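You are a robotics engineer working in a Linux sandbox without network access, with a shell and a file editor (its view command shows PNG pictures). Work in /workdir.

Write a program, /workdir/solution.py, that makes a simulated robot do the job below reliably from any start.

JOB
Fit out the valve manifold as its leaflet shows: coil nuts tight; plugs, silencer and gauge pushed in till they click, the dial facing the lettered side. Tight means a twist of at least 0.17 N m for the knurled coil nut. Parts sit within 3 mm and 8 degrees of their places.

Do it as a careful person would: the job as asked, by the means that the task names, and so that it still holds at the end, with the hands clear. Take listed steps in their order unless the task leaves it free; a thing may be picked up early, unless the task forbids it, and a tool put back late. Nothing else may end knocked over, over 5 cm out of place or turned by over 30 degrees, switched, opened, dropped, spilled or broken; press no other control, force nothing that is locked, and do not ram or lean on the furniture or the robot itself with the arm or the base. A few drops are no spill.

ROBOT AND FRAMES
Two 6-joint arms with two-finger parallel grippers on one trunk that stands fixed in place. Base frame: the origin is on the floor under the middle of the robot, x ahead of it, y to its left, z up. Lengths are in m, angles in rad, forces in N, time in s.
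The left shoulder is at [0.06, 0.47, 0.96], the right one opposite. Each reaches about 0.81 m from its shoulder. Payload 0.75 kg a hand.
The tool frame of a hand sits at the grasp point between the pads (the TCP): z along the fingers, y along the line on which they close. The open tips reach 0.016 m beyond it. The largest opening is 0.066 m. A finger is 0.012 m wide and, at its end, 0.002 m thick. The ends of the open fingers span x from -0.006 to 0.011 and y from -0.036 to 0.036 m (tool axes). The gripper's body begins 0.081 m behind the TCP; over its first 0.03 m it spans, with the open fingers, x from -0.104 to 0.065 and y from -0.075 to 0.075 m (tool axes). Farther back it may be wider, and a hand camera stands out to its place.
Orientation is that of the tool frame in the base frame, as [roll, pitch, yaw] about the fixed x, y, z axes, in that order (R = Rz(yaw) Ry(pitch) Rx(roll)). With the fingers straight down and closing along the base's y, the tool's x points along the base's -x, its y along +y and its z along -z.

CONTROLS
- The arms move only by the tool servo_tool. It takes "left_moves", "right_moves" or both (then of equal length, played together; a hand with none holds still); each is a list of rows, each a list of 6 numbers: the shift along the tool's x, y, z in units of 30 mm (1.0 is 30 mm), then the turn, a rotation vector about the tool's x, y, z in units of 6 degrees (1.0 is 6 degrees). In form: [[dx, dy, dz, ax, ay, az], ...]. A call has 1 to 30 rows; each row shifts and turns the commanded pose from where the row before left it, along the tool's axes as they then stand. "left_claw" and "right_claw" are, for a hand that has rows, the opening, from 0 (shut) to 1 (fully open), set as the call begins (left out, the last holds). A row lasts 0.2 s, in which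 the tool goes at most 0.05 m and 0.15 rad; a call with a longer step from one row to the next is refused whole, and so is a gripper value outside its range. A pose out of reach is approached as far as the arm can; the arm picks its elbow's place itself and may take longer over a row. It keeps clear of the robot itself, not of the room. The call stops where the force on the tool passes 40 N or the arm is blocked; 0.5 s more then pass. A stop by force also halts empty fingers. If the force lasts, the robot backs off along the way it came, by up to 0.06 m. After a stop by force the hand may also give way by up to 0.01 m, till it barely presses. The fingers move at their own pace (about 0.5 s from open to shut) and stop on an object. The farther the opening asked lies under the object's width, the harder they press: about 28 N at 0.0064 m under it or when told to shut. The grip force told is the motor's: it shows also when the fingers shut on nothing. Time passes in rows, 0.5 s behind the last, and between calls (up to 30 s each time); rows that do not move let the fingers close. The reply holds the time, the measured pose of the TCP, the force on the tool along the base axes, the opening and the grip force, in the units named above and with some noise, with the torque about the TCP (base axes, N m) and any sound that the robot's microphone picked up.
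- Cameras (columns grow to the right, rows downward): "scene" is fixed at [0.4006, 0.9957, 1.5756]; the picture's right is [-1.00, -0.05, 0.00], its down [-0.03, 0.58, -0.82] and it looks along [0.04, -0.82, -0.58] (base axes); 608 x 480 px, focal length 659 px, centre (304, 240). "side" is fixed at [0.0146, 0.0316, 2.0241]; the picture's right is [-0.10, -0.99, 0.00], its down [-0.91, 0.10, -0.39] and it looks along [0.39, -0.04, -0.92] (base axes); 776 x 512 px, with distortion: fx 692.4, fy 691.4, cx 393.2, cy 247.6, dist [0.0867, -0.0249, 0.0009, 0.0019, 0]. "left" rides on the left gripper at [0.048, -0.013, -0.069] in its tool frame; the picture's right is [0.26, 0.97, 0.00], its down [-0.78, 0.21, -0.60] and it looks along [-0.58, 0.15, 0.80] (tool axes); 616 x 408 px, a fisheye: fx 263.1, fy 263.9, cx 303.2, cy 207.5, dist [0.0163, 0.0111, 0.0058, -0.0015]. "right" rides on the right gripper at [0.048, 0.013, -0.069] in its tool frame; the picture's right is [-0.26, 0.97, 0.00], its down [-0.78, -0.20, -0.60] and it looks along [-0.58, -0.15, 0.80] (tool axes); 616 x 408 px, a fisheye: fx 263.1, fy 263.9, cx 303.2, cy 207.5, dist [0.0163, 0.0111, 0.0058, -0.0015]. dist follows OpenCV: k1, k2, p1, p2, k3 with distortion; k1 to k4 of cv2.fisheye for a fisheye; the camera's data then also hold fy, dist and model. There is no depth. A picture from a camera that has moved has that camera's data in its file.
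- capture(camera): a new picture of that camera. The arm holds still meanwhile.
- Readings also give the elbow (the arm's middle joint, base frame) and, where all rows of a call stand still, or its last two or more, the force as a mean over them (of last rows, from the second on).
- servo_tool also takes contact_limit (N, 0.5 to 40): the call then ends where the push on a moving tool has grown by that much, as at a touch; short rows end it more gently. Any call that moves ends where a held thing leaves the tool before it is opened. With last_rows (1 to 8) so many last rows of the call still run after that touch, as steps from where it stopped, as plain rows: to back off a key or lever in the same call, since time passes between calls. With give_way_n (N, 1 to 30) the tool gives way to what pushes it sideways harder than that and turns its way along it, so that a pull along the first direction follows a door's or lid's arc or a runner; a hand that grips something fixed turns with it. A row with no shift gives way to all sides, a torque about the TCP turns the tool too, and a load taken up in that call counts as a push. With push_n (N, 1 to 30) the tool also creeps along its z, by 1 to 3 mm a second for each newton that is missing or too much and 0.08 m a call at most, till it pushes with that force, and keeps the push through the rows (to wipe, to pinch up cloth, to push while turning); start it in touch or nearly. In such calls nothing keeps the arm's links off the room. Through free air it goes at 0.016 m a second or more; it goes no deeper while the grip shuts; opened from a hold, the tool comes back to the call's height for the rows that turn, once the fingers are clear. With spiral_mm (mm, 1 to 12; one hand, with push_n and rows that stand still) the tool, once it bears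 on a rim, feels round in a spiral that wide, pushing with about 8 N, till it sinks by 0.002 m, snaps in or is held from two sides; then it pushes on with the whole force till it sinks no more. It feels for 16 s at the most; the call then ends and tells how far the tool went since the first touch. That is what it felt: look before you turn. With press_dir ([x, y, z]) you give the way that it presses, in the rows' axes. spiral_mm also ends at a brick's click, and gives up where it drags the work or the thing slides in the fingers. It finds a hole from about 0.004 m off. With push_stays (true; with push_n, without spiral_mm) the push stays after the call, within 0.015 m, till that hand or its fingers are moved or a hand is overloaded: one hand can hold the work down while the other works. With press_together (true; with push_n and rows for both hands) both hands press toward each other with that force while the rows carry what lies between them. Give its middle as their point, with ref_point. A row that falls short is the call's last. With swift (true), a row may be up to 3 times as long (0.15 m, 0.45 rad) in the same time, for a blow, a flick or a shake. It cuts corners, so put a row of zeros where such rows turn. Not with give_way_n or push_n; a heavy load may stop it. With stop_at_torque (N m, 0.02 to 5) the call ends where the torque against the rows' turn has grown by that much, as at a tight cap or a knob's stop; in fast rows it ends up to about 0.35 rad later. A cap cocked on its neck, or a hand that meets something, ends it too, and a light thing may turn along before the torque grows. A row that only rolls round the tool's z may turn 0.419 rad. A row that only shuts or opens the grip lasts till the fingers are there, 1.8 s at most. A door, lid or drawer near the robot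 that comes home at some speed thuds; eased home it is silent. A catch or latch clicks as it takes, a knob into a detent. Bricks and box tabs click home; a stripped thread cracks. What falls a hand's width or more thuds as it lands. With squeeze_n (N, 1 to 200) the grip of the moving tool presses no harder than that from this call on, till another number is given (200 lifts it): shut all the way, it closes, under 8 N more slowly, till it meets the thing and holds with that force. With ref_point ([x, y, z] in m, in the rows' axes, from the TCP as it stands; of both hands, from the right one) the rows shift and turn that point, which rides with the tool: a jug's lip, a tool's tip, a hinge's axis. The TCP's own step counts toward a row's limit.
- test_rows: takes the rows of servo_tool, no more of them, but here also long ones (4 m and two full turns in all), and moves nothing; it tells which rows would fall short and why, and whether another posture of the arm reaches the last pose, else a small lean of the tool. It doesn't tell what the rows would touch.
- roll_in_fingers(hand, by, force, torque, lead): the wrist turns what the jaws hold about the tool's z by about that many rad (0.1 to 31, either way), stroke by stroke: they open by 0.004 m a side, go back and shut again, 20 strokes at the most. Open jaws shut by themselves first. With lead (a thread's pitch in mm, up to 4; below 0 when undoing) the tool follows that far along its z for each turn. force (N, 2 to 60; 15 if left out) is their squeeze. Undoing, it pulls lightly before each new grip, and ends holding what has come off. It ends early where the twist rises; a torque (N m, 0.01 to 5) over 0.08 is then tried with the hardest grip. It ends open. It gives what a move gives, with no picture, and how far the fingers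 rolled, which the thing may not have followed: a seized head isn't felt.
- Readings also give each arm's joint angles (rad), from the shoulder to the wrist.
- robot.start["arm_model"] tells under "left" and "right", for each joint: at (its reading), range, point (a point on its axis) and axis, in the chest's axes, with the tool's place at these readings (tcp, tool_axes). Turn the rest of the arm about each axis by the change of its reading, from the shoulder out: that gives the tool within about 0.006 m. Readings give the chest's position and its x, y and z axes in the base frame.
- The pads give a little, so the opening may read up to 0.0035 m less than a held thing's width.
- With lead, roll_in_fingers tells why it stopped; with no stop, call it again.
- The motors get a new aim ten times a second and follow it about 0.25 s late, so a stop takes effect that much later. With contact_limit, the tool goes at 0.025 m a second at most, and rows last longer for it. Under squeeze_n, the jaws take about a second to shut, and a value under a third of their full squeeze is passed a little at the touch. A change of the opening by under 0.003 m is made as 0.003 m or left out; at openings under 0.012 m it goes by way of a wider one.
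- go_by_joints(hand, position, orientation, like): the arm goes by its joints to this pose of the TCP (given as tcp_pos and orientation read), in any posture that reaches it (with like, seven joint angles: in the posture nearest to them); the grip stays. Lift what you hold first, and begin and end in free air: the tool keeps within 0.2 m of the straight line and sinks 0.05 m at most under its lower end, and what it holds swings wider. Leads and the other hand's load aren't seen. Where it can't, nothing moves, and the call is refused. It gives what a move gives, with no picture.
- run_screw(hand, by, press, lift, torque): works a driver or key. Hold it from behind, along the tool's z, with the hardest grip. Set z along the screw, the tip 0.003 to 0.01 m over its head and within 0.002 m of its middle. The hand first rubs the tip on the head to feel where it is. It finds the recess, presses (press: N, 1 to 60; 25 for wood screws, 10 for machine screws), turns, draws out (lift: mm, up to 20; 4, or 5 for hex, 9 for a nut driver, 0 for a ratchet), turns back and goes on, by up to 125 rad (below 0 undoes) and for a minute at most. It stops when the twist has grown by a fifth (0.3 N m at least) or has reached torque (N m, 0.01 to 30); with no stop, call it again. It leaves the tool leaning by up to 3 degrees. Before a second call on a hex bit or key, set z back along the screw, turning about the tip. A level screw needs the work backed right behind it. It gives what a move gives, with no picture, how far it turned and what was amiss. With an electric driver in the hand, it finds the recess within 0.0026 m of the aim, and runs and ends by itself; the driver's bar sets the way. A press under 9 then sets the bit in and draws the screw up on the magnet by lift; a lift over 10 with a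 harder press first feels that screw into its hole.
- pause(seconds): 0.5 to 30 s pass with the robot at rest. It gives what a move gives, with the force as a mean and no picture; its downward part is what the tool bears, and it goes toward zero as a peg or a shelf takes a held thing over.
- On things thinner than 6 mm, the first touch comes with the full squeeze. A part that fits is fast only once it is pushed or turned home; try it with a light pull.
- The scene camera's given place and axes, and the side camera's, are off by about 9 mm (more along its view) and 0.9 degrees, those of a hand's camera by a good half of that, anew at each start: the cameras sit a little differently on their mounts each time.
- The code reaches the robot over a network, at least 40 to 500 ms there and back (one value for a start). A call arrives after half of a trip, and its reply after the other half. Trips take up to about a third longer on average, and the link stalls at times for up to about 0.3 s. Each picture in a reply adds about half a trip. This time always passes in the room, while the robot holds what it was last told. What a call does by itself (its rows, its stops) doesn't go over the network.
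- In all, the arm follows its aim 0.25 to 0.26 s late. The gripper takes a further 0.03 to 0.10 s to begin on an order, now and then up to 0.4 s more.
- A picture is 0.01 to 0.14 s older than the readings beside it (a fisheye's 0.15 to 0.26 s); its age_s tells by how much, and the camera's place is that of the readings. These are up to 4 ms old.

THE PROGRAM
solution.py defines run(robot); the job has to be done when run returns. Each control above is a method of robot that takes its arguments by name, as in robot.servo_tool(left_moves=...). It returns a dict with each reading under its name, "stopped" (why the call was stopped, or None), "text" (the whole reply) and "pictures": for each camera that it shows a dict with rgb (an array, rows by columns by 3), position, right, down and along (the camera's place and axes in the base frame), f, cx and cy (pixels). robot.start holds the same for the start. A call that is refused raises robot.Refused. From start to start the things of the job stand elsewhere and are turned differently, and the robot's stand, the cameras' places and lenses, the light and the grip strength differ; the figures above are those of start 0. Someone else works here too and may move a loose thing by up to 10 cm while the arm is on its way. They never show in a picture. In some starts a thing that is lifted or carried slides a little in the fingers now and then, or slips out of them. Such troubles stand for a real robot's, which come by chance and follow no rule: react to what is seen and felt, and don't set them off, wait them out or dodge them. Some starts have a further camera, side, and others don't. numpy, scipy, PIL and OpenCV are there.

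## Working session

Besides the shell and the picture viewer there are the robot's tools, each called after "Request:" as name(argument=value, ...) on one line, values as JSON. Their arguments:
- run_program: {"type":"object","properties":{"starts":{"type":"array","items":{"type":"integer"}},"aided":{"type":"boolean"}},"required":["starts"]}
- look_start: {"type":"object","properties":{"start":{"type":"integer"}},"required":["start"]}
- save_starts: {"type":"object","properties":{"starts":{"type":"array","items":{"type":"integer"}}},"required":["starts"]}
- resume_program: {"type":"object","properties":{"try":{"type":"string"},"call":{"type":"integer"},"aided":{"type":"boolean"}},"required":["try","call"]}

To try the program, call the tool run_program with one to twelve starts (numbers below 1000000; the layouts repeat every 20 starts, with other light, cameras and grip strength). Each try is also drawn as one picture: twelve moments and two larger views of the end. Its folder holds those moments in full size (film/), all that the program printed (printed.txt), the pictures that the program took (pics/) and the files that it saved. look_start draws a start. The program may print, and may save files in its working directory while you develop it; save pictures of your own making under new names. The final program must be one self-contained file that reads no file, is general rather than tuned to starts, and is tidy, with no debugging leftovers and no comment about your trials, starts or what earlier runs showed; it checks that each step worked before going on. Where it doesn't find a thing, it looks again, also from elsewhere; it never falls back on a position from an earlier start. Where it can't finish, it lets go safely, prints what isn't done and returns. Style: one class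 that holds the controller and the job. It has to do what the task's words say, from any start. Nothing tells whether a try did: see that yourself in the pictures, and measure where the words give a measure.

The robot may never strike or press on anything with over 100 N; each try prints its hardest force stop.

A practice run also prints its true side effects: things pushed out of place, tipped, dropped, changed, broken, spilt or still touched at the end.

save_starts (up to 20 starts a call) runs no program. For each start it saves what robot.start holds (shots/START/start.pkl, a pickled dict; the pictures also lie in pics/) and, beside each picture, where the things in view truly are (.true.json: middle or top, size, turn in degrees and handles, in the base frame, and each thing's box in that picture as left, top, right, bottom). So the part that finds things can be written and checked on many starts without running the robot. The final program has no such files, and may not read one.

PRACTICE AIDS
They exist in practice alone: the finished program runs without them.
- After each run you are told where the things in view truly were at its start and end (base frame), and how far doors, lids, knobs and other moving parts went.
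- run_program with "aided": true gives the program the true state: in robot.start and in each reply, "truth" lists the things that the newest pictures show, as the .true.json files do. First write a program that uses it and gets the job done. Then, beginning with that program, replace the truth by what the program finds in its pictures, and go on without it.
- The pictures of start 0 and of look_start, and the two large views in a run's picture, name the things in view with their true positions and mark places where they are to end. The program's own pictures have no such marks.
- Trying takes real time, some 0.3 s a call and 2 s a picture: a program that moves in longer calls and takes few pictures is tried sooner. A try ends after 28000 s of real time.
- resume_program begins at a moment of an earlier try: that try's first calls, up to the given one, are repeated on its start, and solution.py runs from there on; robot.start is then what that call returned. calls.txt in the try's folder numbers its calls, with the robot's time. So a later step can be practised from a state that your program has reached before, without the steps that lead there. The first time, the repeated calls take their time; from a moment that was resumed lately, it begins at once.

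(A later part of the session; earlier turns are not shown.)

```bash
cd /workdir/dev; cat job1.py
```

```text
    # ------------------------------------------------------------ finding the manifold

    def viewpoints(self, arm, centre):
        """Tool poses from which the hand's camera has a place on the mat in view."""
        toward, side = bearing(arm, centre), np.sign(arm.points[0, 1])
        for back, across, height, yaw, lean in ((0.09, 0, 0.19, 0, 18), (0.15, 0.06, 0.15, -35, 5),
                                                (0.06, -0.05, 0.17, 30, 25), (0.07, 0, 0.15, 0, 25)):
            for more in np.arange(0, 0.3, 0.02):
                pose = frame(centre + turn([0, 0, toward]) @ [-back - more, across * side, height],
                             hand_axes(toward + side * yaw * DEG, lean * DEG + more))
                if self.joints_for(arm, pose, margin=0.2) is not None:
                    yield pose
                    break

    def survey(self, arm):
        """Look at the manifold from several sides, to learn the errors of the arm and its camera."""
        sights = 0
        self.park(arm)
        for pose in self.viewpoints(arm, self.state[12:15].copy()):
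            self.travel(arm, pose)
            view = self.look(arm)
            self.learn_mount(arm, view)
            sights += self.see_manifold(arm, view) is not None
        self.park(arm)
        if sights < 2:
            raise Trouble("the %s hand's camera doesn't find the manifold" % arm.name)

    def sight_manifold(self, arm):
        """The manifold as the hand sees it from here, or else from higher up."""
        seen = self.see_manifold(arm, self.look(arm))
        for pose in self.viewpoints(arm, self.state[12:15].copy()) if seen is None else ():
            self.travel(arm, pose)
            if self.see_manifold(arm, self.look(arm)) is not None:
                return None
        if seen is None:
            raise Trouble("the manifold is not to be seen")
        return seen

    def park(self, arm):
        goal = frame([0.36, np.sign(arm.points[0, 1]) * 0.42, self.state[14] + 0.25], DOWN)
        if np.linalg.norm((goal - self.pose(arm))[:3, 3]) > 30 * MM:
            self.travel(arm, goal)

    # ------------------------------------------------------------ sliding the manifold

    def expect_manifold(self, pose):
        """The manifold has been moved, to about this pose."""
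        self.state[[12, 13, 15]] = pose[0, 3], pose[1, 3], heading(pose)
        self.doubt += np.diag(np.r_[np.zeros(12), 0.02, 0.02, 0.0005, 0.1] ** 2)

    def haul(self, start, end, shares):
        """Take the manifold from one pose to another, leading the soft joints by the pull that it takes."""
        holds = [inverse(start) @ self.pose(arm) for arm in self.arms]
        way, swing = (end - start)[:2, 3], wrap(heading(end) - heading(start))
        force = SLIDING_FORCE + 0.2 * len(self.fitted)
        pulls = [np.r_[share * force * unit(way), LIFT] for share in shares]
        count = int(np.linalg.norm(way) / 0.02) + 1
        for share in np.r_[0, 1:count + 1, count] / count:
            place = upright(start[:3, 3] + np.r_[share * way, 0], heading(start) + share * swing)
            plans, rates = [], []
            for arm, hold, pull in zip(self.arms, holds, pulls):
                joints = self.reach(arm, place @ hold)
                motion, (low, high) = forward(arm, joints)[1], play(arm, joints)
                lead = np.where(np.linalg.solve(motion, np.r_[way, 0, 0, 0, 0]) > 0, high, low)
                aim = joints + lead + SOFTNESS * (pull @ motion[:3])
                plans.append((arm, np.linspace(arm.aim, aim, 8)[1:]))
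                rates.append(motion[:3])
                arm.straining = True
            if self.drive(*plans)["stopped"]:
                break
            for arm, hold, pull, rate in zip(self.arms, holds, pulls, rates):
                if share == 0:
                    hold[:3, 3] = (inverse(start) @ self.pose(arm))[:3, 3]
                miss = (place @ hold - self.pose(arm))[:3, 3]
                pull[:2] += 0.6 * np.linalg.solve((rate * SOFTNESS @ rate.T)[:2, :2] + 0.5 * MM * np.eye(2), miss[:2])
                pull[:2] /= max(1, np.linalg.norm(pull[:2]) / (1.6 * force))
                pull[2] = np.clip(LIFT + 0.5 * miss[2] / MM, 0, 2 * LIFT)
                self.note('   miss', miss * 1000, 'pull', pull)
        for arm in self.arms:
            arm.straining = False
        self.drive(*[(arm, np.linspace(arm.aim, arm.joints + play(arm, arm.joints).mean(0), 4)[1:])
                     for arm in self.arms])
        shift = np.mean([self.pose(arm) - start @ hold for arm, hold in zip(self.arms, holds)], 0)[:3, 3]
        self.expect_manifold(frame(shift) @ start)

    def hover(self, arm, hold):
        """Bring the hand before a place on the manifold. Returns the manifold as the hand sees it."""
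        for _ in range(4):
            goal = self.manifold() @ hold @ frame((0, 0, -40 * MM))
            if np.linalg.norm((goal - self.pose(arm))[:3, 3]) > 15 * MM:
                self.travel(arm, goal)
            seen = self.sight_manifold(arm)
            if seen is not None and np.linalg.norm((seen @ hold - self.pose(arm))[:3, 3]) < 60 * MM:
                return seen
        raise Trouble("the %s hand can't get to the manifold" % arm.name)

    def lies_at(self, goal, within):
        miss = step_of(inverse(goal) @ self.manifold())
        self.note('slide miss', miss * 1000)
        return np.linalg.norm(miss[:2]) < within and abs(miss[5]) < within / 0.12

    def slide_manifold(self, *goals, pushing=False):
        """Slide the manifold through these poses with both hands: by the fitting at either end,
        or pushing with the fingers astride its two near corners."""
        if pushing:
            opening, within = 24 * MM, NEAR_HOME
            holds = [frame(np.array([-68, 25, 36]) * MM, hand_axes(-30 * DEG, 33 * DEG)),
                     frame(np.array([-52, -91, 38]) * MM, hand_axes(45 * DEG, 20 * DEG))]
        else:
            opening, within = 34 * MM, 11 * MM
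            holds = [frame(np.array([x, y + side * 3, 60]) * MM, hand_axes(-side * np.pi / 2, 35 * DEG))
                     for (x, y, _), side in ((PORTS["P"], 1), (PORTS["R"], -1))]
        for arm in self.arms:
            self.park(arm)
        goals = list(goals)
        for _ in range(5):
            sights = []
            for arm, hold in zip(self.arms, holds):
                self.grip(arm, opening)
                sights.append(self.hover(arm, hold))
                if self.lies_at(goals[-1], within):
                    return
            for arm, hold, seen in zip(self.arms, holds, sights):
                self.go(arm, seen @ hold @ frame((0, 0, -15 * MM)), seen @ hold, stride=0.008)
                if not pushing:
                    self.grip(arm, 0)
            while pushing or all(12 * MM < arm.opening < 23 * MM for arm in self.arms):
                self.haul(self.manifold(), goals[0], (1.2, 0.8) if pushing else (1, 1))
                if len(goals) == 1 or np.linalg.norm((goals[0] - self.manifold())[:2, 3]) > 15 * MM:
                    break
                goals.pop(0)
            for arm in self.arms:
                self.grip(arm, 36 * MM)
            for arm in self.arms:
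                self.go(arm, self.pose(arm) @ frame((0, 0, -40 * MM)))
        raise Trouble("the manifold doesn't slide to its place")
```

```bash
cd /workdir/dev; sed -n 1,290p job2.py
```

```text
    # ------------------------------------------------------------ finding the parts

    def missing(self, kind):
        """How many parts of this kind are neither fitted nor known to lie somewhere."""
        return kind.count - sum(thing.kind is kind for thing in self.fitted + self.loose)

    def surface(self, point):
        """The height of what a part would lie on there."""
        x, y, _ = np.abs(apply(inverse(self.manifold()), point)) / MM
        if x < 48 and y < 88:
            return self.state[14] + BLOCK_TOP * MM
        on_holder = self.holder_spots and np.all((point > np.min(self.holder_spots, 0) - HOLDER_RIM)[:2]
                                                 & (point < np.max(self.holder_spots, 0) + HOLDER_RIM)[:2])
        return self.state[14] + (PLUG.waits if on_holder else 0)

    def spots(self, view, kind, covers, fallen):
        """Where parts of this kind may be, by colour and size: the points on which they would rest."""
        eye, spots = view.pose[:3, 3], []
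        middle = kind.radius if fallen else max(kind.height - kind.radius, kind.height / 2)
        for sight in likely_sights(view, kind, self.state[14] + middle + PLUG.waits, covers):
            for level in self.state[14] + np.array([BLOCK_TOP * MM, PLUG.waits, 0] if fallen else [kind.waits]):
                point = eye + sight * (level + middle - eye[2]) / sight[2]
                if self.surface(point) > level - 5 * MM:
                    break
            in_sight = not hidden(covers, np.zeros(3), apply(inverse(view.pose), [point]), 1.0 * MM)[0]
            if in_sight and np.all(np.abs(point - self.home[:3, 3])[:2] < WORK_AREA):
                spots.append(point - middle * UP)
        return spots

    def note_part(self, view, covers, kind, fit):
        """Keep a fit that is good and isn't of a known part. Returns whether it was kept."""
        self.note('spot', kind.name, fit.pose[:3, 3] * 1000, tilt(fit.pose) / DEG, fit.support, getattr(fit, 'like', 0), fit.count)
        new = all(np.linalg.norm((fit.pose - part.pose)[:3, 3]) > 12 * MM for part in self.loose)
        if fit.support > 0.7 and new and self.missing(kind) > 0 and clearance(
                moved(kind.shape, fit.pose), moved(self.body, self.manifold())) > -6 * MM:
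            upended = not kind.tube and tilt(fit.pose) > 135 * DEG  # that only counts if its markings say so
            pose = right_way_up(view, kind, fit.pose @ kind.upended if upended else fit.pose, covers)
            self.loose.append(Record(kind=kind, pose=pose, seat=None, disturbed=self.taken[kind.name] > 0))
            return True
        return False

    def spot_standing(self, arm, view, kind):
        """Note the parts of this kind that a picture shows standing as the kit has them."""
        for spot in self.spots(view, kind, self.covers(arm, view), fallen=False)[:6]:
            if self.missing(kind) > 0:
                guesses = [upright(spot, yaw) for yaw in YAWS[:1 if kind.round else None]]
                covers = self.covers(arm, view)
                fit = fit_part(view, kind.shape, guesses, (15, 15, 2), (1, 1, 15), covers)
                if self.note_part(view, covers, kind, fit) and kind.tube and not self.taken[kind.name]:
                    self.holder_spots.append(fit.pose[:3, 3])

    def spot_fallen(self, arm, kind, spot):
        """Look closely at a spot for a part of this kind, however it may stand or lie."""
        obstacles = self.solids() + moved(self.body, self.manifold())
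        tools = [frame(spot + (60 * MM + kind.height) * UP + turn([0, 0, yaw]) @ [-0.08 * np.tan(lean), 0, 0],
                       hand_axes(yaw, lean)) for yaw in YAWS[::2] for lean in np.array([0, 20, 35]) * DEG]
        cost, tool = min(((self.ease(arm, tool, OPEN, obstacles), tool) for tool in tools), key=lambda pair: pair[0])
        if np.isfinite(cost):
            self.travel(arm, tool, OPEN)
            view = self.look(arm)
            covers, missing = self.covers(arm, view), self.missing(kind)
            if kind.tube:
                self.spot_standing(arm, view, kind)
            nearby = [other for other in self.spots(view, kind, covers, fallen=True)
                      if np.linalg.norm(other - spot) < 45 * MM]
            for foot in nearby[:2]:
                if self.missing(kind) == missing:
                    fit = fit_fallen(view, kind, foot, covers)
                    self.note_fit(kind.name, view, kind.whole, inverse(view.pose) @ fit.pose, covers, fit)
                    self.note_part(view, covers, kind, fit)

    def find_part(self, arm, kind):
        """The nearest loose part of this kind. While some are missing, the hand looks over the mat."""
        side, examined = np.sign(arm.points[0, 1]), []
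        places = [self.home[:3, 3] + (x, side * y, 0) for x, y in ((0, 0.22), (-0.1, 0.28), (0.08, 0.2), (0, 0.08))]
        places.insert(1, self.state[12:15].copy())
        if self.lost_at is not None:
            places.insert(0, np.r_[self.lost_at[:2], self.state[14]])
        lookouts = [pose for poses in zip(*[self.viewpoints(arm, place) for place in places]) for pose in poses]
        for index, pose in enumerate(lookouts[:14]):
            if self.missing(kind) > 0:
                self.travel(arm, pose, OPEN)
                view = self.look(arm)
                for other in (PLUG, SILENCER, GAUGE) if kind.tube else (COIL, NUT):
                    if other.tube or not self.taken[other.name]:
                        self.spot_standing(arm, view, other)
                if index or self.taken[kind.name]:
                    for spot in self.spots(view, kind, self.covers(arm, view), fallen=True)[:3]:
                        if self.missing(kind) > 0 and sum(np.linalg.norm(spot - s) < 15 * MM for s in examined) < 2:
                            examined.append(spot)
                            self.spot_fallen(arm, kind, spot)
        self.lost_at = None
        parts = [part for part in self.loose if part.kind is kind]
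        if not parts:
            raise Trouble("no %s is to be seen" % kind.name)
        return min(parts, key=lambda part: np.linalg.norm(part.pose[:2, 3] - self.state[12:14]))

    def sight_part(self, arm, part):
        """Look at a loose part from close by. Returns whether it is still there."""
        view, kind = self.look(arm), part.kind
        covers = self.covers(arm, view, part)
        standing = abs(part.pose[2, 2]) > np.cos(4 * DEG)
        shape = kind.shape if standing else kind.whole
        fit = fit_part(view, shape, [part.pose], (6, 6, 3), (0.7, 0.7, 6) if standing else (3, 3, 6), covers, radius=24)
        self.note_fit(kind.name, view, shape, inverse(view.pose) @ fit.pose, covers, fit)
        if fit.support > 0.55:
            pose = untwisted(fit.pose, part.pose) if kind.round else fit.pose
            part.pose = right_way_up(view, kind, pose, covers)
            if part.pose is not pose:
                raise Trouble("the %s lies the other way up" % kind.name)
        return fit.support > 0.55

    def sight_held(self, arm, view):
        """Find how the part sits in the fingers. It may have slid along them, or turned between them."""
        kind, held = arm.held.kind, arm.held
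        from_tool = Record(**{**vars(view), "pose": inverse(arm.mount)})
        guesses = [frame((0, 0, depth * MM)) @ held.pose for depth in (0, 5)]
        fit = fit_part(from_tool, kind.whole, guesses, (3, 0.4, 3), (0.5, 4, 0.5), view.covers, radius=16)
        self.note_fit('held ' + kind.name, view, kind.whole, arm.mount @ fit.pose, view.covers, fit)
        self.note('   held change', step_of(inverse(held.pose) @ fit.pose) / np.repeat([MM, DEG], 3))
        if fit.support > 0.5:
            held.pose = fit.pose

    def sight_seat(self, arm, seat):
        """The pose of the part in a seat, relative to the seat; None if it shows none from any side."""
        kind = seat.kind
        for pose in [None] + list(self.viewpoints(arm, self.state[12:15].copy()))[::-1][:2]:
            if pose is not None:
                self.travel(arm, pose, OPEN)
            view = self.look(arm)
            seen = self.see_manifold(arm, view)
            place = (self.manifold() if seen is None else seen) @ seat.pose
            covers = self.covers(arm, view)
            guesses = [raised(place, share * kind.meets) @ upright((0, 0, 0), yaw) for share in (0, 0.3, 0.8)
                       for yaw in YAWS[:1 if kind.round else None:2]]
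            fit = fit_part(view, kind.shape, guesses, (0.5, 0.5, 5), (1.5, 1.5, 12), covers)
            if fit.support < 0.55 and kind.round:
                guesses = [raised(place, kind.meets) @ frame(axes=turn(turn([0, 0, yaw]) @ [lean * DEG, 0, 0]))
                           for yaw in YAWS[::3] for lean in (12, 25)]
                fit = fit_part(view, kind.shape, guesses, (2, 2, 4), (8, 8, 1), covers)
            self.note_fit('seated ' + kind.name, view, kind.shape, inverse(view.pose) @ fit.pose, covers, fit)
            self.note('SEATED', seat.name, step_of(inverse(place) @ fit.pose) / np.repeat([MM, DEG], 3))
            if fit.support > 0.55 and np.linalg.norm((fit.pose - place)[:2, 3]) < 4 * MM:
                return inverse(place) @ fit.pose
        return None

    # ------------------------------------------------------------ taking and carrying a part

    def ease(self, arm, tool, opening, obstacles, least_gap=1.5 * MM):
        """What it costs to have the hand there: infinite if it can't get there or touches something."""
        joints = self.joints_for(arm, tool)
        if joints is None or self.joints_for(arm, raised(tool, self.state[14] + CLEAR - tool[2, 3]), 0.03) is None:
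            return np.inf
        hand = moved(hand_shape(opening), tool)
        gap = min(clearance(hand, obstacles, 8 * MM), lowest(hand[-2:], np.eye(4)) - self.state[14])
        spare = min(joints[4] - STRAIGHT_WRIST, np.min(arm.limits[1] - joints), np.min(joints - arm.limits[0]))
        strain = abs(joints[5]) + 2 * abs(joints[3]) + 25 * max(0.85 - joints[2], 0) + 300 * max(0.13 - spare, 0)
        return strain + 15 * (np.pi - tilt(tool)) + (8 * MM - gap) / MM if gap > least_gap else np.inf

    def grasps(self, part):
        """The proper ways to take a part as it lies: its pose, the tool's pose on it, the width, and a rank."""
        kind, standing = part.kind, tilt(part.pose) < 30 * DEG
        floor = lowest(kind.shape, part.pose)
        poses = [part.pose]
        if kind.round and abs(part.pose[2, 2]) > 0.7:
            poses = [part.pose @ upright((0, 0, 0), yaw) for yaw in YAWS]
        elif kind.round:
            level = np.arctan2(part.pose[2, 1], part.pose[2, 0])
            poses = [part.pose @ upright((0, 0, 0), level + yaw) for yaw in (0, np.pi)]
        for pose in poses:
            for rank, (yaw, offset, width) in enumerate(kind.grips):
                for lean in np.arange(-180, 180, 10) * DEG:
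                    tool = pose @ frame((offset, 0, kind.waist), hand_axes(yaw, lean))
                    if tilt(tool) > 125 * DEG and abs(tool[2, 1]) < 0.4:
                        tool = reaching(tool, floor + (3 if standing else 1) * MM)
                        yield Record(pose=pose, grasp=inverse(pose) @ tool, width=width, rank=rank, rough=False)

    def rough_grasps(self, part):
        """Ways to get hold of a part from any side and anywhere along it, just to move it elsewhere."""
        kind, chance = part.kind, np.random.default_rng(self.taken[part.kind.name])
        points = np.vstack([apply(part.pose, solid.edges[:, :3]) for solid in kind.whole])
        for along in (kind.waist, kind.height - 3 * MM, -5 * MM if kind.tube else 3 * MM):
            for yaw, lean in product(YAWS, np.array([0, 15, 30, 42, 50]) * DEG):
                tool = reaching(frame(apply(part.pose, along * UP), hand_axes(yaw, lean)), points[:, 2].min() + MM)
                x, y, z = apply(inverse(tool), points).T
                between = y[(z < TIP) & (np.abs(x - 3 * MM) < 5 * MM + 0.35 * (TIP - z))]
                if len(between) and 5 * MM < np.ptp(between) < OPEN - 8 * MM:
                    tool = tool @ frame((0, (between.min() + between.max()) / 2, 0))
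                    rank = (np.ptp(between) + 2 * abs(along - kind.waist)) / (4 * MM) + 3 * chance.random()
                    yield Record(pose=part.pose, grasp=inverse(part.pose) @ tool, width=np.ptp(between), rank=rank,
                                 rough=True)

    def plan_move(self, arm, part, ways, places, spare, most_lean=55 * DEG, least_gap=1.5 * MM):
        """The best of the ways to take the part, with so much spare room between the fingers, and to set it at
        one of the places (pose, cost); None if there is none."""
        obstacles, best, known = self.solids(part) + moved(self.body, self.manifold()), None, {}

        def ease(tool, opening):
            key = np.rint(1e4 * tool).astype(int).tobytes()
            if key not in known:
                known[key] = self.ease(arm, tool, opening, obstacles, least_gap)
            return known[key]

        for way in sorted(ways, key=lambda way: -tilt(way.pose @ way.grasp)):
            least = way.rank + 15 * (np.pi - tilt(way.pose @ way.grasp))
            ends = [(cost + 15 * (np.pi - tilt(place @ way.grasp)), cost, place) for place, cost in places
                    if np.pi - tilt(place @ way.grasp) < most_lean]
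            if not ends or best is not None and least + min(end[0] for end in ends) >= best.cost - 0.5:
                continue
            start = way.rank + ease(way.pose @ way.grasp, way.width + spare)
            for least, cost, place in sorted(ends, key=lambda end: end[0]):
                if start + least < (np.inf if best is None else best.cost - 0.5):
                    cost += start + ease(place @ way.grasp, way.width + 8 * MM)
                    if cost < (np.inf if best is None else best.cost):
                        best = Record(cost=cost, end=place, opening=way.width + spare, **vars(way))
        return best

    def take(self, arm, part, plan):
        """Close the fingers on the part, looking at it twice on the way down."""
        kind, part.pose = part.kind, plan.pose
        tool = part.pose @ plan.grasp
        above = -lowest(kind.shape, frame(axes=DOWN) @ part.pose) - tool[2, 3] + TIP + 8 * MM
        self.travel(arm, raised(tool, above + 10 * MM), plan.opening)
        there = self.sight_part(arm, part)
        if there:
            tool = part.pose @ plan.grasp
            self.go(arm, raised(tool, above), raised(tool, 1.5 * MM), stride=0.005, rest=1)
            there = self.sight_part(arm, part)
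            tool = part.pose @ plan.grasp
            for _ in range(2):
                self.note('   pick miss', step_of(inverse(tool) @ self.pose(arm)) / np.repeat([MM, DEG], 3))
                if there and np.abs((self.pose(arm) - tool)[:3, 3]).max() > 3 * MM:
                    self.go(arm, tool, stride=0.002, rest=1)
            if there and np.abs((self.pose(arm) - tool)[:3, 3]).max() > 6 * MM:
                raise Trouble("the fingers didn't get round the %s" % kind.name)
        self.loose = [other for other in self.loose if other is not part]
        self.taken[kind.name] += 1
        if there:
            self.grip(arm, 0, rows=4)
        if not there or (arm.opening < 4 * MM if plan.rough else abs(arm.opening + 1 * MM - plan.width) > 4 * MM):
            self.lost_at = part.pose[:3, 3]
            raise Trouble("the %s isn't where it was" % kind.name)
        pose = inverse(self.pose(arm)) @ part.pose
        pose[1, 3] = inverse(plan.grasp)[1, 3]
        arm.held = Record(kind=kind, pose=pose, width=plan.width, rough=plan.rough, engaged=part.seat is not None,
                          clicked=part.seat is not None and part.seat.clicked)

    def rise(self, arm, height=45 * MM):
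        self.go(arm, *[self.above(arm, self.pose(arm), level) for level in (15 * MM, height)], stride=0.012)

    def held_from(self, arm, place):
        """How far the held part's foot is from a place."""
        return (self.pose(arm) @ arm.held.pose - place)[:3, 3]

    def hold_at(self, arm, place, height, free=False):
        """Bring the held part to a height over a place; the soft arm presses it against whatever it meets.
        Returns the height that it gets to."""
        if arm.held.kind.round:
            place = untwisted(place, self.pose(arm) @ arm.held.pose)
        self.move(arm, raised(place, height) @ inverse(arm.held.pose), stride=0.004, rest=1, free=free)
        self.note('   at', self.held_from(arm, place) / MM)
        return self.held_from(arm, place)[2]

    def holds_fast(self, arm, place):
        """Whether the held part stays under a light pull."""
        height = self.held_from(arm, place)[2]
        return self.hold_at(arm, place, height + 10 * MM) < height + 3.5 * MM

    def release(self, arm):
        """Open the fingers and lift the hand clear."""
        pose, arm.held = self.pose(arm), None
        self.grip(arm, arm.opening + 16 * MM)
        if np.linalg.norm((self.pose(arm) - pose)[:2, 3]) > 3 * MM:  # it sprang aside: a finger could hook the part
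            self.go(arm, pose, stride=0.003)
        self.rise(arm)

    def free_places(self, arm, kind, rests):
        """Poses on the mat beside the manifold, each with a cost: the handier for fitting, the lower."""
        side, places = np.sign(arm.points[0, 1]), []
        spots = apply(self.manifold(), [(x, side * y, 0) for y in (0.17, 0.2) for x in (0.0, 0.03)])
        spot = max(spots, key=lambda spot: clearance([drum(*spot[:2] / MM, spot[2] / MM + np.array([0, 30]), 5, ANY)],
                                                     self.solids(), 50 * MM))
        for rest, yaw in product(rests, YAWS[::2]):
            pose = resting(kind, frame(axes=rest[:3, :3]), spot, yaw)
            lying = abs(pose[2, 2]) < 0.7
            turned = np.arctan2(-pose[1, 2], -pose[0, 2]) - bearing(arm, spot) if lying else heading(pose)
            for spin in YAWS[::6] if kind.round and lying else (0,):
                places.append((pose @ upright((0, 0, 0), spin), 60 * tilt(pose) + 10 * abs(wrap(turned))))
        return places
```

```bash
cd /workdir/dev; sed -n 291,570p job2.py
```

```text
    def put_down(self, arm, place):
        """Carry the held part to a place on the mat and leave it there. After a rough grasp it has to be found anew."""
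        self.travel(arm, raised(place, 25 * MM) @ inverse(arm.held.pose))
        self.sight_held(arm, self.look(arm))
        self.hold_at(arm, place, -3 * MM)
        place = frame(self.held_from(arm, place) * [1, 1, 0]) @ place
        if arm.held.rough:
            self.lost_at = place[:3, 3]
        else:
            self.loose.append(Record(kind=arm.held.kind, pose=place, seat=None, disturbed=True))
        self.release(arm)

    def let_go(self, arm):
        """After a mishap: set down what the hand carries, open it and lift it clear."""
        if arm.held is None or arm.held.engaged:
            return self.release(arm)
        self.rise(arm)
        held, obstacles = arm.held, self.solids() + moved(self.body, self.manifold())
        options = [(self.ease(arm, pose @ inverse(held.pose), arm.opening, obstacles) + cost, pose)
                   for pose, cost in self.free_places(arm, held.kind, held.kind.rests + [self.pose(arm) @ held.pose])]
        held.rough = True
        self.put_down(arm, min(options, key=lambda option: option[0])[1])

    def recover(self):
        """Empty and lift the hands that a mishap has left among the things."""
        for arm in self.arms if self.shaken else ():
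            if arm.held is not None or self.pose(arm)[2, 3] < self.state[14] + CLEAR - 10 * MM:
                self.let_go(arm)
        self.shaken = False

    def persist(self, name, step, *arguments, tries=3):
        """Take a step, and take it again where it goes wrong or reports that it isn't finished."""
        for _ in range(tries):
            try:
                self.recover()
                if step(*arguments) is not False:
                    return
            except (Trouble, self.robot.Refused) as trouble:
                print("%s: %s" % (name, trouble))
                self.shaken = True
        raise Trouble("%s doesn't succeed" % name)

    # ------------------------------------------------------------ fitting a part

    def line_up(self, arm, turned):
        """Hold the part just over where it first meets the manifold. Returns its place in the room."""
        kind, over = arm.held.kind, 12 * MM
        above = max(kind.meets + 20 * MM, (STEM_TOP + 8) * MM + kind.meets * bool(kind.tube) - turned[2, 3])
        self.travel(arm, raised(self.manifold() @ turned, above) @ inverse(arm.held.pose))
        for _ in range(6):
            view = self.look(arm)
            self.sight_held(arm, view)
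            seen = self.see_manifold(arm, view)
            if seen is None:
                self.sight_manifold(arm)
            else:
                place = upright(apply(seen, turned[:3, 3]), heading(seen @ turned))
                self.note('   line', self.held_from(arm, place) / MM)
            if seen is None or np.linalg.norm(self.held_from(arm, place)[:2]) > 20 * MM:
                self.travel(arm, raised(self.manifold() @ turned, above) @ inverse(arm.held.pose))
                continue
            if self.hold_at(arm, place, kind.meets + over, free=True) > kind.meets + over + 7 * MM:
                raise Trouble("something is in the %s's way" % kind.name)
            if over < 12 * MM and np.linalg.norm(self.held_from(arm, place)[:2]) < 1.5 * MM:
                return place
            over = max(over - 4 * MM, 4 * MM)
        if seen is None or np.linalg.norm(self.held_from(arm, place)[:2]) > 3 * MM:
            raise Trouble("the %s doesn't line up with its seat" % kind.name)
        return place

    def press(self, arm, force, **options):
        """Press the held part straight down, and take the pressure off again."""
        moves, up = arm.name + "_moves", self.pose(arm)[2, :3]
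        reply = self.order("servo_tool", push_n=force, press_dir=(-up).tolist(), **{moves: [[0.0] * 6] * 10}, **options)
        if not reply["stopped"]:  # a stop at a touch brings the command back to where the hand is
            self.order("servo_tool", contact_limit=1, **{moves: [np.r_[-up / 30, 0, 0, 0].tolist()] * 6})
        for _ in range(3):
            if arm.force[2] > 7:
                lift = min(arm.force[2] - 3, 35) * MM  # the arm gives about a millimetre for each newton
                self.order("servo_tool", **{moves: [np.r_[up * lift / (90 * MM), 0, 0, 0].tolist()] * 3})

    def roll(self, arm, angle, pace=0.4, **options):
        """Turn the last joint alone, to this reading. Returns whether a twist ended the turn."""
        count = int(abs(arm.aim[5] - angle) / pace) + 1
        rows = [[0, 0, 0, 0, 0, (arm.aim[5] - angle) / count / (6 * DEG)]] * count
        arm.aim = np.r_[arm.aim[:5], angle]
        return "torque" in (self.order("servo_tool", **{arm.name + "_moves": rows}, **options)["stopped"] or "")

    def slip_on(self, arm, place):
        """Let a coil down over its stem and between the two ribs. Returns whether it got there."""
        if not arm.held.engaged and self.hold_at(arm, place, 22 * MM) > 29 * MM:
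            self.press(arm, 8, spiral_mm=4)
        arm.held.engaged = self.held_from(arm, place)[2] < 29 * MM
        return arm.held.engaged and any(self.hold_at(arm, place @ upright((0, 0, 0), swing * DEG), -6 * MM) < 2.2 * MM
                                        for swing in (0, 4, -4))

    def screw_on(self, arm, place):
        """Start a nut on its thread and turn it, stroke by stroke. Returns whether it ended tight."""
        if self.hold_at(arm, place, 2 * MM) > NUT.meets + 5 * MM:
            raise Trouble("something is in the coil nut's way")
        if arm.joints[5] < 1 - STROKE:
            self.roll(arm, 1.5 - STROKE)
        stopped = self.roll(arm, max(arm.joints[5] - np.pi, -STROKE), stop_at_torque=0.15)
        arm.held.engaged = self.holds_fast(arm, place)
        if not arm.held.engaged:
            return False
        self.relax(arm)
        width, arm.held = arm.held.width, None
        middle = place[:3, 3] + (NUT.waist + TIP - 2.5 * MM) * UP
        for _ in range(16):
            self.grip(arm, width + 14 * MM)
            self.roll(arm, STROKE)
            for _ in range(3):
                if np.any(np.abs(self.pose(arm)[:3, 3] - middle) > np.array([3.5, 3.5, 2.2]) * MM):
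                    self.go(arm, untwisted(frame(middle, DOWN), self.pose(arm)), stride=0.004, rest=1)
            self.relax(arm, **{arm.name + "_claw": 0.0})
            if arm.opening < width - 4 * MM:
                raise Trouble("the coil nut isn't on its thread")
            if stopped and self.roll(arm, STROKE - 0.7, pace=0.05, stop_at_torque=TIGHT):
                return True
            stopped = self.roll(arm, -STROKE, stop_at_torque=0.15)
        return False

    def in_port(self, arm, place):
        """Whether the held part's tube end is in its port, to judge by where the hand is."""
        miss = self.held_from(arm, place)
        return miss[2] < 6.5 * MM and np.linalg.norm(miss[:2]) < 4.5 * MM

    def push_in(self, arm, place, home):
        """Feel a tube end into its port and, if it is held as it should be, push it until it clicks."""
        held, (first, *further) = arm.held, arm.held.kind.pushes
        if not held.engaged:
            if self.hold_at(arm, place, held.kind.meets - 4 * MM) < held.kind.meets - 2 * MM:
                self.hold_at(arm, place, 3 * MM)
            if not self.in_port(arm, place):
                if np.linalg.norm(self.held_from(arm, place)[:2]) > 2.5 * MM:
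                    return False
                self.press(arm, first if home else 5, spiral_mm=3.5)
            held.engaged = held.clicked or self.in_port(arm, place)
        if held.clicked or not (home and held.engaged):
            return home and held.engaged
        for force in further:
            if not held.clicked and self.held_from(arm, place)[2] > -4 * MM:
                self.press(arm, force)
                self.note('   felt', self.held_from(arm, place) / MM)
        held.engaged = held.clicked or self.holds_fast(arm, place)
        return held.engaged

    def plan_fit(self, arm, part, seat):
        """How to move the part: straight to its seat, or else to a place from which that is easier."""
        kind = seat.kind
        places = [(self.manifold() @ seat.pose @ upright((0, 0, 0), yaw), 0 if kind.round or not yaw else 50)
                  for yaw in YAWS[:None if kind.round or kind.tube and not part.seat else 1]]
        ways, aside = list(self.grasps(part)), self.free_places(arm, kind, kind.rests) * (part.seat is None)
        for spare in (14 * MM, 6 * MM):
            plan = self.plan_move(arm, part, ways, places, spare, (8 if kind is NUT else 52) * DEG)
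            if plan and kind is COIL and part.disturbed and (plan.grasp @ inverse(arm.mount))[0, 3] > -35 * MM:
                plan = None  # the camera has to see by the label that the coil is the right way up
            if plan:
                return plan, True
            plan = self.plan_move(arm, part, ways, aside, spare)
            if plan:
                return plan, False
        plan = self.plan_move(arm, part, self.rough_grasps(part), self.free_places(arm, kind, [part.pose]), 8 * MM,
                              least_gap=-1.5 * MM)
        if plan and part.seat is None:
            return plan, False
        self.loose = [other for other in self.loose if other is not part]
        self.lost_at = part.pose[:3, 3]
        raise Trouble("the %s lies where the hand can't take it" % kind.name)

    def fit(self, arm, seat):
        """One attempt to get a part into its seat. Returns whether it was felt to go home."""
        kind = seat.kind
        part = next((part for part in self.loose if part.seat is seat), None) or self.find_part(arm, kind)
        plan, direct = self.plan_fit(arm, part, seat)
        self.note('plan', direct, 'ROUGH' * plan.rough, plan.cost, step_of(plan.grasp), plan.pose[:3, 3])
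        turned = inverse(self.manifold()) @ plan.end
        home = tilt(plan.grasp) > 150 * DEG and (kind.round or abs(heading(turned)) < DEG)
        self.take(arm, part, plan)
        if not direct:
            self.rise(arm)
            self.put_down(arm, plan.end)
            return False
        for _ in range(4):
            if arm.held.engaged:
                place = self.manifold() @ turned
                place[:2, 3] += self.held_from(arm, place)[:2]
                if not kind.round:
                    self.hold_at(arm, place, self.held_from(arm, place)[2] + 1 * MM)
            else:
                self.rise(arm)
                seat.approached = True
                place = self.line_up(arm, turned)
            held = arm.held
            done = (self.push_in(arm, place, home) if kind.tube else
                    self.screw_on(arm, place) if kind is NUT else self.slip_on(arm, place))
            if held.engaged:
                seat.clicked = held.clicked
                self.release(arm)
                return done
        raise Trouble("the %s doesn't go on" % kind.name)

    def check(self, arm, seat, done):
        """Look at a seat: its part is fitted, or is to be taken hold of again, or isn't there."""
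        self.loose = [part for part in self.loose if part.seat is not seat]
        found = self.sight_seat(arm, seat)
        if found is None:
            seat.approached = seat.clicked = False
            self.lost_at = apply(self.manifold(), seat.pose[:3, 3]) if self.lost_at is None else self.lost_at
        elif done and found[2, 3] < 2.3 * MM and (seat.kind.round or abs(heading(found)) < 6 * DEG):
            self.fitted.append(seat)
        else:
            self.loose.append(Record(kind=seat.kind, pose=self.manifold() @ seat.pose @ found, seat=seat, disturbed=False))

    def fill(self, arm, seat, station):
        """One round of work on a seat. Returns whether its part is fitted."""
        if np.linalg.norm((station - self.manifold())[:2, 3]) > 25 * MM:
            self.bring(arm, station)
        unchecked = seat.approached and not any(part.seat is seat for part in self.loose)
        done = not unchecked and self.fit(arm, seat)
        if seat.approached:
            self.check(arm, seat, done)
        return any(seat is other for other in self.fitted)

    # ------------------------------------------------------------ the job

    def find_work(self):
        """A first sight of the manifold: by the fixed cameras, or else by the hands'."""
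        for name in ("scene", "side"):
            if name in self.robot.start["pictures"]:
                view = make_view(self.robot.start["pictures"][name])
                fit = find_manifold(view, view.pose, self.body)
                if fit is not None:
                    pose = view.pose @ fit.pose
                    self.state[12:] = np.r_[pose[:3, 3], heading(pose)]
                    return
        raise Trouble("the manifold is not to be seen")

    def bring(self, arm, station):
        """Slide the manifold to where this arm can work on it from above: first along the mat's edge if it
        lies farther back."""
        corner = upright((station[0, 3], *self.state[13:15]), 0)
        self.slide_manifold(*[corner] * bool(self.state[12] > station[0, 3] + 40 * MM), station)
        self.park(next(other for other in self.arms if other is not arm))
        self.checkpoint('LR'[arm.name == 'right'])

    def fit_out(self):
        self.persist("finding the manifold", self.find_work)
        for arm in self.arms:
            self.persist("surveying", self.survey, arm)
        self.home = self.manifold()
        self.checkpoint('a')
        self.fit_all()

    def fit_all(self):
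        for seat in self.seats[len(self.fitted):]:
            arm, station = (self.arms[1], (0.425, -0.065)) if seat.kind.tube else (self.arms[0], (0.405, 0.11))
            self.persist("fitting the " + seat.name, self.fill, arm, seat, upright(station + (self.state[14],), 0), tries=12)
            self.checkpoint(seat.name.replace(' ', ''))

    def put_back(self):
        if self.home is not None and not self.lies_at(self.home, NEAR_HOME):
            self.slide_manifold(self.home, pushing=True)

    def stand_clear(self):
        for arm in self.arms:
            self.park(arm)

    def work(self, first=None):
        """Do the job, put the manifold back, and say what is left undone."""
        for step in (first or self.fit_out, lambda: self.persist("putting the manifold back", self.put_back),
                     lambda: self.persist("clearing the hands", self.stand_clear)):
            try:
                step()
            except Trouble as trouble:
                print("Given up: %s" % trouble)
        for seat in self.seats[len(self.fitted):]:
            print("Not done: %s" % seat.name)
```

```bash
cd /workdir/dev; cat ctl.py dbg.py rec.py xt.py xd.py
```

```text
class Trouble(Exception):
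    """A step did not go as it should."""


class ManifoldFitter:
    """Drives the two arms by what their cameras see, and fits out the manifold."""

    def __init__(self, robot):
        self.robot = robot
        self.arms = [self.make_arm(name, index) for index, name in enumerate(("left", "right"))]
        self.body = manifold_shape()
        self.seats, self.fitted = leaflet(), []
        self.loose, self.holder_spots, self.taken = [], [], Counter()
        self.shaken = False
        self.home = self.lost_at = None
        # What is estimated: six joint offsets for each arm, then the manifold's x, y, z and yaw.
        self.state = np.zeros(16)
        self.doubt = np.diag(np.r_[np.tile([0.015, 0.015, 0.02, 0.05, 0.05, 0.07], 2), 0.1, 0.1, 0.1, 0.5] ** 2)

    # ------------------------------------------------------------ readings

    def make_arm(self, name, index):
        start = self.robot.start
        model, chest = start["arm_model"][name], frame(start["chest position"], np.array(start["chest axes"]).T)
        arm = Record(
            name=name, offsets=slice(6 * index, 6 * index + 6), zero=np.array(model["at"])[JOINTS],
            limits=np.array(model["range"])[JOINTS].T, points=apply(chest, model["point"])[JOINTS],
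            axes=unit(np.array(model["axis"])[JOINTS] @ chest[:3, :3].T),
            tool=chest @ frame(model["tcp"], Rotation.from_matrix(np.array(model["tool_axes"]).T).as_matrix()),
            straining=False, held=None)
        self.read(arm, start)
        arm.aim = arm.joints
        arm.parked = forward(arm, arm.joints)[0]
        # The tool's pose in the frame of its camera.
        arm.mount = inverse(make_view(start["pictures"][name]).pose) @ arm.parked
        arm.mount_doubt = spread((4, 4, 6), 0.4)
        return arm

    def read(self, arm, reply):
        axes = Rotation.from_euler("xyz", reply[arm.name + "_orientation"]).as_matrix()
        joints = np.array(reply[arm.name + "_joint angles"])[JOINTS]
        exact = solve(arm, frame(reply[arm.name + "_tcp_pos"], axes), joints)
        arm.joints = joints if exact is None else exact
        arm.opening = reply[arm.name + "_gripper_width"]
        arm.force = np.array(reply[arm.name + "_wrist_force"])
        arm.torque = np.array(reply[arm.name + "_wrist_torque"])

    def pose(self, arm):
        """Where the tool truly is, as far as the joint offsets are known."""
        return forward(arm, arm.joints + self.state[arm.offsets])[0]

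    def manifold(self):
        return upright(self.state[12:15], self.state[15])

    # ------------------------------------------------------------ motion

    def order(self, control, **arguments):
        """Make one call, and keep track of where each arm's command now lies."""
        reply = getattr(self.robot, control)(**arguments)
        for arm in self.arms:
            self.read(arm, reply)
            if reply["stopped"] and arm.name + "_moves" in arguments:
                arm.aim = arm.joints
            elif not arm.straining:
                arm.aim = arm.joints + np.clip(arm.aim - arm.joints, *play(arm, arm.joints))
        self.note_call(control, arguments, reply)
        for arm in self.arms:
            if arm.held is not None and "snap" in str(reply.get("heard")):
                arm.held.clicked = True
            if arm.held is not None and reply[arm.name + "_gripper_force"] < 8:  # the grip is slack: see how it ends
                self.read(arm, self.robot.pause(seconds=1.5))
            if arm.held is not None and arm.opening < 3.5 * MM:
                name, self.lost_at, arm.held = arm.held.kind.name, self.pose(arm)[:3, 3], None
                raise Trouble("the %s slipped out of the fingers" % name)
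        return reply

    def joints_for(self, arm, goal, margin=0.06):
        """The joint readings that put the tool at the goal; None if it is out of easy reach."""
        swing = bearing(arm, goal[:3, 3]) - bearing(arm, arm.tool[:3, 3])
        seed = np.array([arm.zero[0] + arm.axes[0, 2] * swing, 0.6, 1.1, 0, 1.3, 0])
        seed[5] = turn_of(forward(arm, seed)[0][:3, :3].T @ goal[:3, :3])[2]
        joints = solve(arm, goal, seed)
        if joints is None:
            return None
        joints -= self.state[arm.offsets]
        joints[5] = wrap(joints[5])
        inside = np.all((joints > arm.limits[0] + margin) & (joints < arm.limits[1] - margin))
        return joints if inside and min(joints[2] - STRAIGHT_ELBOW, joints[4] - STRAIGHT_WRIST) > margin else None

    def reach(self, arm, goal):
        joints = self.joints_for(arm, goal, margin=0.02)
        if joints is None:
            raise Trouble("a place is out of the %s arm's reach" % arm.name)
        return joints

    def path(self, arm, goals, stride):
        """Joint readings along straight lines through the goals."""
        offsets, path = self.state[arm.offsets], [arm.joints]
        for goal in goals:
            first, last = path[-1], self.reach(arm, goal)
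            origin = forward(arm, first + offsets)[0][:3, 3]
            count = int(max(np.linalg.norm(goal[:3, 3] - origin) / stride, np.abs(last - first).max() / 0.12)) + 1
            for share in np.arange(1, count + 1) / count:
                seed = first + share * (last - first) + offsets
                between = frame(origin + share * (goal[:3, 3] - origin), forward(arm, seed)[0][:3, :3])
                joints = solve(arm, between, seed)
                path.append((seed if joints is None else joints) - offsets)
        return path[1:]

    def drive(self, *plans, rest=0, **options):
        """Lead the commands of one or both arms through lists of joint angles. Returns the last reply."""
        tracks = [(arm, rows_for(arm, aims)) for arm, aims in plans]
        length = max(len(rows) for _, rows in tracks) + rest
        for first in range(0, length, 30):
            for arm, rows in tracks:
                some = (rows + [([0.0] * 6, rows[-1][1])] * length)[first:min(first + 30, length)]
                options[arm.name + "_moves"], arm.aim = [row for row, _ in some], some[-1][1]
            reply = self.order("servo_tool", **options)
            if reply["stopped"]:
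                break
        return reply

    def move(self, arm, *goals, stride=0.025, free=False, **options):
        """Go through the goals, with each joint's command led by its play. Returns the last reply.
        In free air, the joints that have come a long way one way end at that edge of their play."""
        joints, slack, run, aims = arm.joints, arm.aim - arm.joints, np.zeros(6), []
        for following in self.path(arm, goals, stride):
            low, high = play(arm, following)
            change = np.where(np.abs(following - joints) > 1e-3, following - joints, 0)
            slack = np.where(change > 0, high, np.where(change < 0, low, np.clip(slack, low, high)))
            joints, run = joints + change, np.where(change * run < 0, change, run + change)
            aims.append(following + slack)
        reply = self.drive((arm, aims), **options)
        if free and not reply["stopped"]:
            arm.aim = np.where(np.abs(run) > 0.01, arm.joints + slack, arm.aim)
        return reply

    def go(self, arm, *goals, **options):
        """A move through free air."""
        reply = self.move(arm, *goals, free=True, **options)
        if arm.held is None and "held thing" in (reply["stopped"] or ""):  # the fingers have merely lost touch
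            reply = self.move(arm, *goals, free=True, **options)
        if reply["stopped"]:
            raise Trouble("the %s arm was stopped: %s" % (arm.name, reply["stopped"]))

    def relax(self, arm, **options):
        """Put each joint's command in the middle of its play, so that the hand presses on nothing."""
        self.drive((arm, [arm.joints + play(arm, arm.joints).mean(0)]), rest=1, **options)

    def grip(self, arm, opening, rows=2, **options):
        claw = float(np.clip(opening / OPEN, 0, 1))
        options.update({arm.name + "_moves": [[0.0] * 6] * rows, arm.name + "_claw": claw})
        return self.order("servo_tool", **options)

    def above(self, arm, pose, height):
        """The pose, raised; and drawn toward the shoulder, if it would be out of reach."""
        inward = turn([0, 0, bearing(arm, pose[:3, 3])]) @ [-5 * MM, 0, 0]
        poses = [frame(count * inward + height * UP) @ pose for count in range(12)]
        return next((pose for pose in poses if self.joints_for(arm, pose, margin=0.03) is not None), poses[0])

    def travel(self, arm, goal, opening=None):
        """Rise above everything on the mat, cross over and come down to the goal."""
        level, here = self.state[14] + CLEAR, self.pose(arm)
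        corners = [self.above(arm, pose, level - pose[2, 3]) for pose in (here, goal) if pose[2, 3] < level]
        claw = {} if opening is None else {arm.name + "_claw": float(min(opening / OPEN, 1))}
        self.go(arm, *corners, goal, rest=1, **claw)

    # ------------------------------------------------------------ seeing

    def look(self, arm):
        """A picture from the hand, with the camera's true pose and what the hand hides."""
        view = make_view(self.robot.capture(camera=arm.name)["pictures"][arm.name])
        self.place_view(arm, view)
        self.note_view(arm, view)
        return view

    def place_view(self, arm, view):
        view.pose = self.pose(arm) @ inverse(arm.mount)
        view.covers = moved(finger_shape(arm.opening), arm.mount)

    def learn_mount(self, arm, view):
        """Find where the camera sits on the hand, from the outline of the fingers."""
        variants = [frame((0, 0, depth * MM)) @ arm.mount for depth in range(-16, 17, 4)]
        fit = locate(view, finger_shape(arm.opening), arm.mount, arm.mount_doubt, radius=30, variants=variants, tries=3)
        self.note("mount", fit.support, step_of(inverse(arm.mount) @ fit.pose) * 1000)
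        if fit.support > 0.6:
            arm.mount, arm.mount_doubt = fit.pose, fit.covariance + spread(0.3, 0.02)
            self.place_view(arm, view)
        return fit.support > 0.6

    def solids(self, without=None):
        """The parts on the mat and on the manifold, and their holder, in the room's frame."""
        placed = [(part.kind, part.pose) for part in self.loose if part is not without]
        placed += [(seat.kind, self.manifold() @ seat.pose) for seat in self.fitted]
        solids = [solid for kind, pose in placed for solid in moved(kind.shape, pose)]
        if self.holder_spots:
            low, high = np.min(self.holder_spots, 0) - HOLDER_RIM, np.max(self.holder_spots, 0) + HOLDER_RIM
            low[2], high[2] = low[2] - PLUG.waits, low[2] - 3 * MM
            solids.append(box(*np.c_[low, high] / MM, UNSEEN, spacing=10))
        return solids

    def covers(self, arm, view, without=None):
        """Everything that may hide a part from the camera, in the camera's frame."""
        return view.covers + moved(self.solids(without) + moved(self.body, self.manifold()), inverse(view.pose))

    def see_manifold(self, arm, view):
        """The manifold's pose as this picture shows it, or None. It also improves the estimates."""
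        covers = view.covers + moved(self.solids(), inverse(view.pose))
        if arm.held is not None:
            covers += moved(arm.held.kind.shape, arm.mount @ arm.held.pose)
        guess = inverse(view.pose) @ self.manifold()
        fit = locate(view, self.body, guess, spread(8, 2), covers, radius=16)
        fit = refine(view, self.body, fit.pose, guess, spread(8, 2), covers, reaches=(3, 2))
        if fit.support < 0.65:
            found = find_manifold(view, view.pose, self.body, view.covers)
            if found is not None:
                found = refine(view, self.body, found.pose, found.pose, spread(8, 2), covers)
                fit = max(fit, found, key=lambda f: f.support)
        self.note_fit("manifold", view, self.body, fit.pose, covers, fit)
        if fit.support < 0.55 or fit.count < 100:
            return None
        self.absorb(arm, arm.mount, fit)
        self.place_view(arm, view)
        return view.pose @ fit.pose

    def absorb(self, arm, mount, fit):
        """A Kalman step on the joint offsets and the manifold's place, from one sight of it."""
        sight, prior = inverse(mount) @ fit.pose, self.state.copy()

        def miss(state):
            tool = forward(arm, arm.joints + state[arm.offsets])[0]
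            return step_of(inverse(upright(state[12:15], state[15])) @ tool @ sight)

        lever = np.stack([step_of(inverse(sight) @ nudge(1e-6 * e) @ sight) for e in np.eye(6)], 1) / 1e-6
        noise = 4 * fit.covariance + lever @ spread(1.0, 0.25) @ lever.T
        loose = np.diag(np.r_[np.zeros(12), 0.05, 0.05, 0, 0.3] ** 2)
        for doubt in (self.doubt, self.doubt + loose):
            state = prior
            for _ in range(3):
                rates = np.stack([miss(state + 1e-6 * e) - miss(state) for e in np.eye(16)], 1) / 1e-6
                surprise = rates @ (state - prior) - miss(state)
                weight = np.linalg.inv(rates @ doubt @ rates.T + noise)
                gain = doubt @ rates.T @ weight
                state = prior + gain @ surprise
            self.note("absorb", surprise @ weight @ surprise, state[arm.offsets] * 1000, state[12:] * 1000)
            if surprise @ weight @ surprise < 25:
                self.state, self.doubt = state, doubt - gain @ rates @ doubt
                return

    # DEBUG
    def note(self, *a):
        print(*[np.round(x, 2) if isinstance(x, (np.ndarray, float)) else x for x in a])

    def note_call(self, control, arguments, reply):
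        assert reply['time'] < 3600, 'TIME CAP'
        extra = {k: v for k, v in arguments.items() if not k.endswith('_moves') and k not in ('hand', 'press_dir')}
        extra = ' '.join('%s=%.2f' % (k.split('_')[-1] if 'claw' in k else k, v) for k, v in extra.items())
        for arm in self.arms:
            if arm.name + '_moves' in arguments or arguments.get('hand') == arm.name:
                self.note(' #%d[%.0f]' % (len(self.robot.log) - 1, reply['time']), arm.name[0], control[:5], len(arguments.get(arm.name + '_moves', [])), extra or '', 'p', np.round(self.pose(arm)[:3, 3] * 1000, 1),
                      'F', np.round(arm.force).astype(int), 'w %.1f' % (arm.opening * 1000), 'g %.0f' % reply[arm.name + '_gripper_force'], 'Tz %.2f' % reply[arm.name + '_wrist_torque'][2], (reply['stopped'] or '')[:90],
                      *['%s: %s' % (k, reply[k]) for k in reply if not k.startswith(('left', 'right', 'chest', 'stop', 'text', 'time', 'pictures'))])

    def note_fit(self, name, view, shape, pose, covers, fit):
        self.nfit = getattr(self, 'nfit', 0) + 1
        W = view.pose @ pose
        self.note('fit%03d' % self.nfit, name, 'sup', fit.support, getattr(fit, 'like', ''), fit.count, W[:3, 3] * 1000, turn_of(W[:3, :3]) / DEG)
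        s = outline(view, shape, pose, covers)
        im = cv2.resize(np.clip(view.rgb[..., ::-1] * 1.3, 0, 255).astype(np.uint8), None, fx=2, fy=2, interpolation=cv2.INTER_CUBIC)
        for p in s.pixels:
            cv2.circle(im, (int((2 * p[0] + .5) * 16), int((2 * p[1] + .5) * 16)), 14, (0, 255, 0), -1, cv2.LINE_AA, 4)
        cv2.imwrite('fit%03d.jpg' % self.nfit, cv2.rotate(im, cv2.ROTATE_180) if view.model == 'fisheye' else im)

    def checkpoint(self, name):
        import pickle
        d = {k: v for k, v in self.__dict__.items() if k not in ('robot', 'body') and not callable(v)}
        class P(pickle.Pickler):
            def persistent_id(s, o):
                return o.name if isinstance(o, Record) and hasattr(o, 'shape') and hasattr(o, 'name') else None
        P(open('ck_%s.pkl' % name, 'wb')).dump(d)
        print('CHECKPOINT', name, 'call', len(self.robot.log) - 1, 'clock', round(time.time() % 10000))

    @classmethod
    def restore(cls, robot, blob):
        import pickle, base64, io
        class U(pickle.Unpickler):
            def persistent_load(s, n):
                return {k.name: k for k in (COIL, NUT, PLUG, SILENCER, GAUGE)}[n]
        self = cls.__new__(cls)
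        self.__dict__.update(U(io.BytesIO(base64.b64decode(blob))).load())
        self.robot, self.body = robot, manifold_shape()
        return self

    def note_view(self, arm, view):
        import pickle
        pickle.dump(dict(i=len(self.robot.log) - 1, arm=arm.name, pose=view.pose, mount=arm.mount, opening=arm.opening, state=self.state.copy(),
                         held=arm.held and (arm.held.kind.name, arm.held.pose)), open('views.pkl', 'ab'))


import pickle, traceback, time, builtins
np.set_printoptions(suppress=True, linewidth=200)
_out = open('dbg.txt', 'w', buffering=1)
def print(*a):
    builtins.print(*a, file=_out)
class Rec:
    def __init__(s, r):
        s.r = r; s.start = r.start; s.Refused = r.Refused; s.log = [('start', {}, r.start)]
    def __getattr__(s, n):
        def f(**kw):
            o = getattr(s.r, n)(**kw); s.log.append((n, kw, o)); return o
        return f
_run = run
def run(robot):
    r = Rec(robot)
    try: _run(r)
    except Exception: print(traceback.format_exc()[-600:]); builtins.print('CRASH')
    pickle.dump(r.log, open('log.pkl', 'wb'))


def run(robot):
    ManifoldFitter(robot).work()


def run(robot):
    self = ManifoldFitter(robot)
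    rng = np.random.default_rng(int(robot.start['pictures']['scene']['rgb'].sum()) % 100000)
    RATE = {'coil': 0.3, 'coil nut': 0.3, 'plug': 0.4, 'silencer': 0.6, 'gauge': 0.6}
    dropped, line_up = Counter(), self.line_up

    def dropping(arm, turned):
        name = arm.held.kind.name
        if dropped[name] < 2 and rng.random() < RATE[name]:
            dropped[name] += 1
            p, a, mode = self.pose(arm), rng.uniform(-1, 1, 4), rng.choice(3, p=[0.5, 0.25, 0.25])
            goal = raised(self.manifold() @ turned, 0.055) @ inverse(arm.held.pose)
            if mode == 0:
                q = frame(p[:3, 3] + [0.004 * a[0], 0.004 * a[1], 0], turn([0.12 * a[2], -0.12 * abs(a[3]), 0]) @ p[:3, :3])
                if self.joints_for(arm, q) is not None:
                    self.go(arm, q)
            else:
                share = 1 if mode == 2 else rng.uniform(0.3, 0.9)
                xy = p[:3, 3] + share * (goal - p)[:3, 3]
                self.travel(arm, frame([xy[0] + 0.004 * a[0], xy[1] + 0.004 * a[1], goal[2, 3] if mode == 2 else self.state[14] + CLEAR], goal[:3, :3]))
            print('DROP', name, mode, np.round(self.pose(arm)[:3, 3] * 1000))
            held, arm.held = arm.held, None
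            self.grip(arm, arm.opening + 10 * MM); arm.held = held
            self.grip(arm, 0, rows=4)
        return line_up(arm, turned)
    self.line_up = dropping

    def fit_all():
        for seat in list(self.seats):
            arm, station = (self.arms[1], (0.425, -0.065)) if seat.kind.tube else (self.arms[0], (0.405, 0.11))
            try:
                self.persist("fitting the " + seat.name, self.fill, arm, seat, upright(station + (self.state[14],), 0), tries=8)
            except Trouble as t:
                print('FAILED', t)
                self.fitted.append(seat)
            self.checkpoint(seat.name.replace(' ', ''))
    self.fit_all = fit_all
    self.put_back = lambda: None
    self.work()
```

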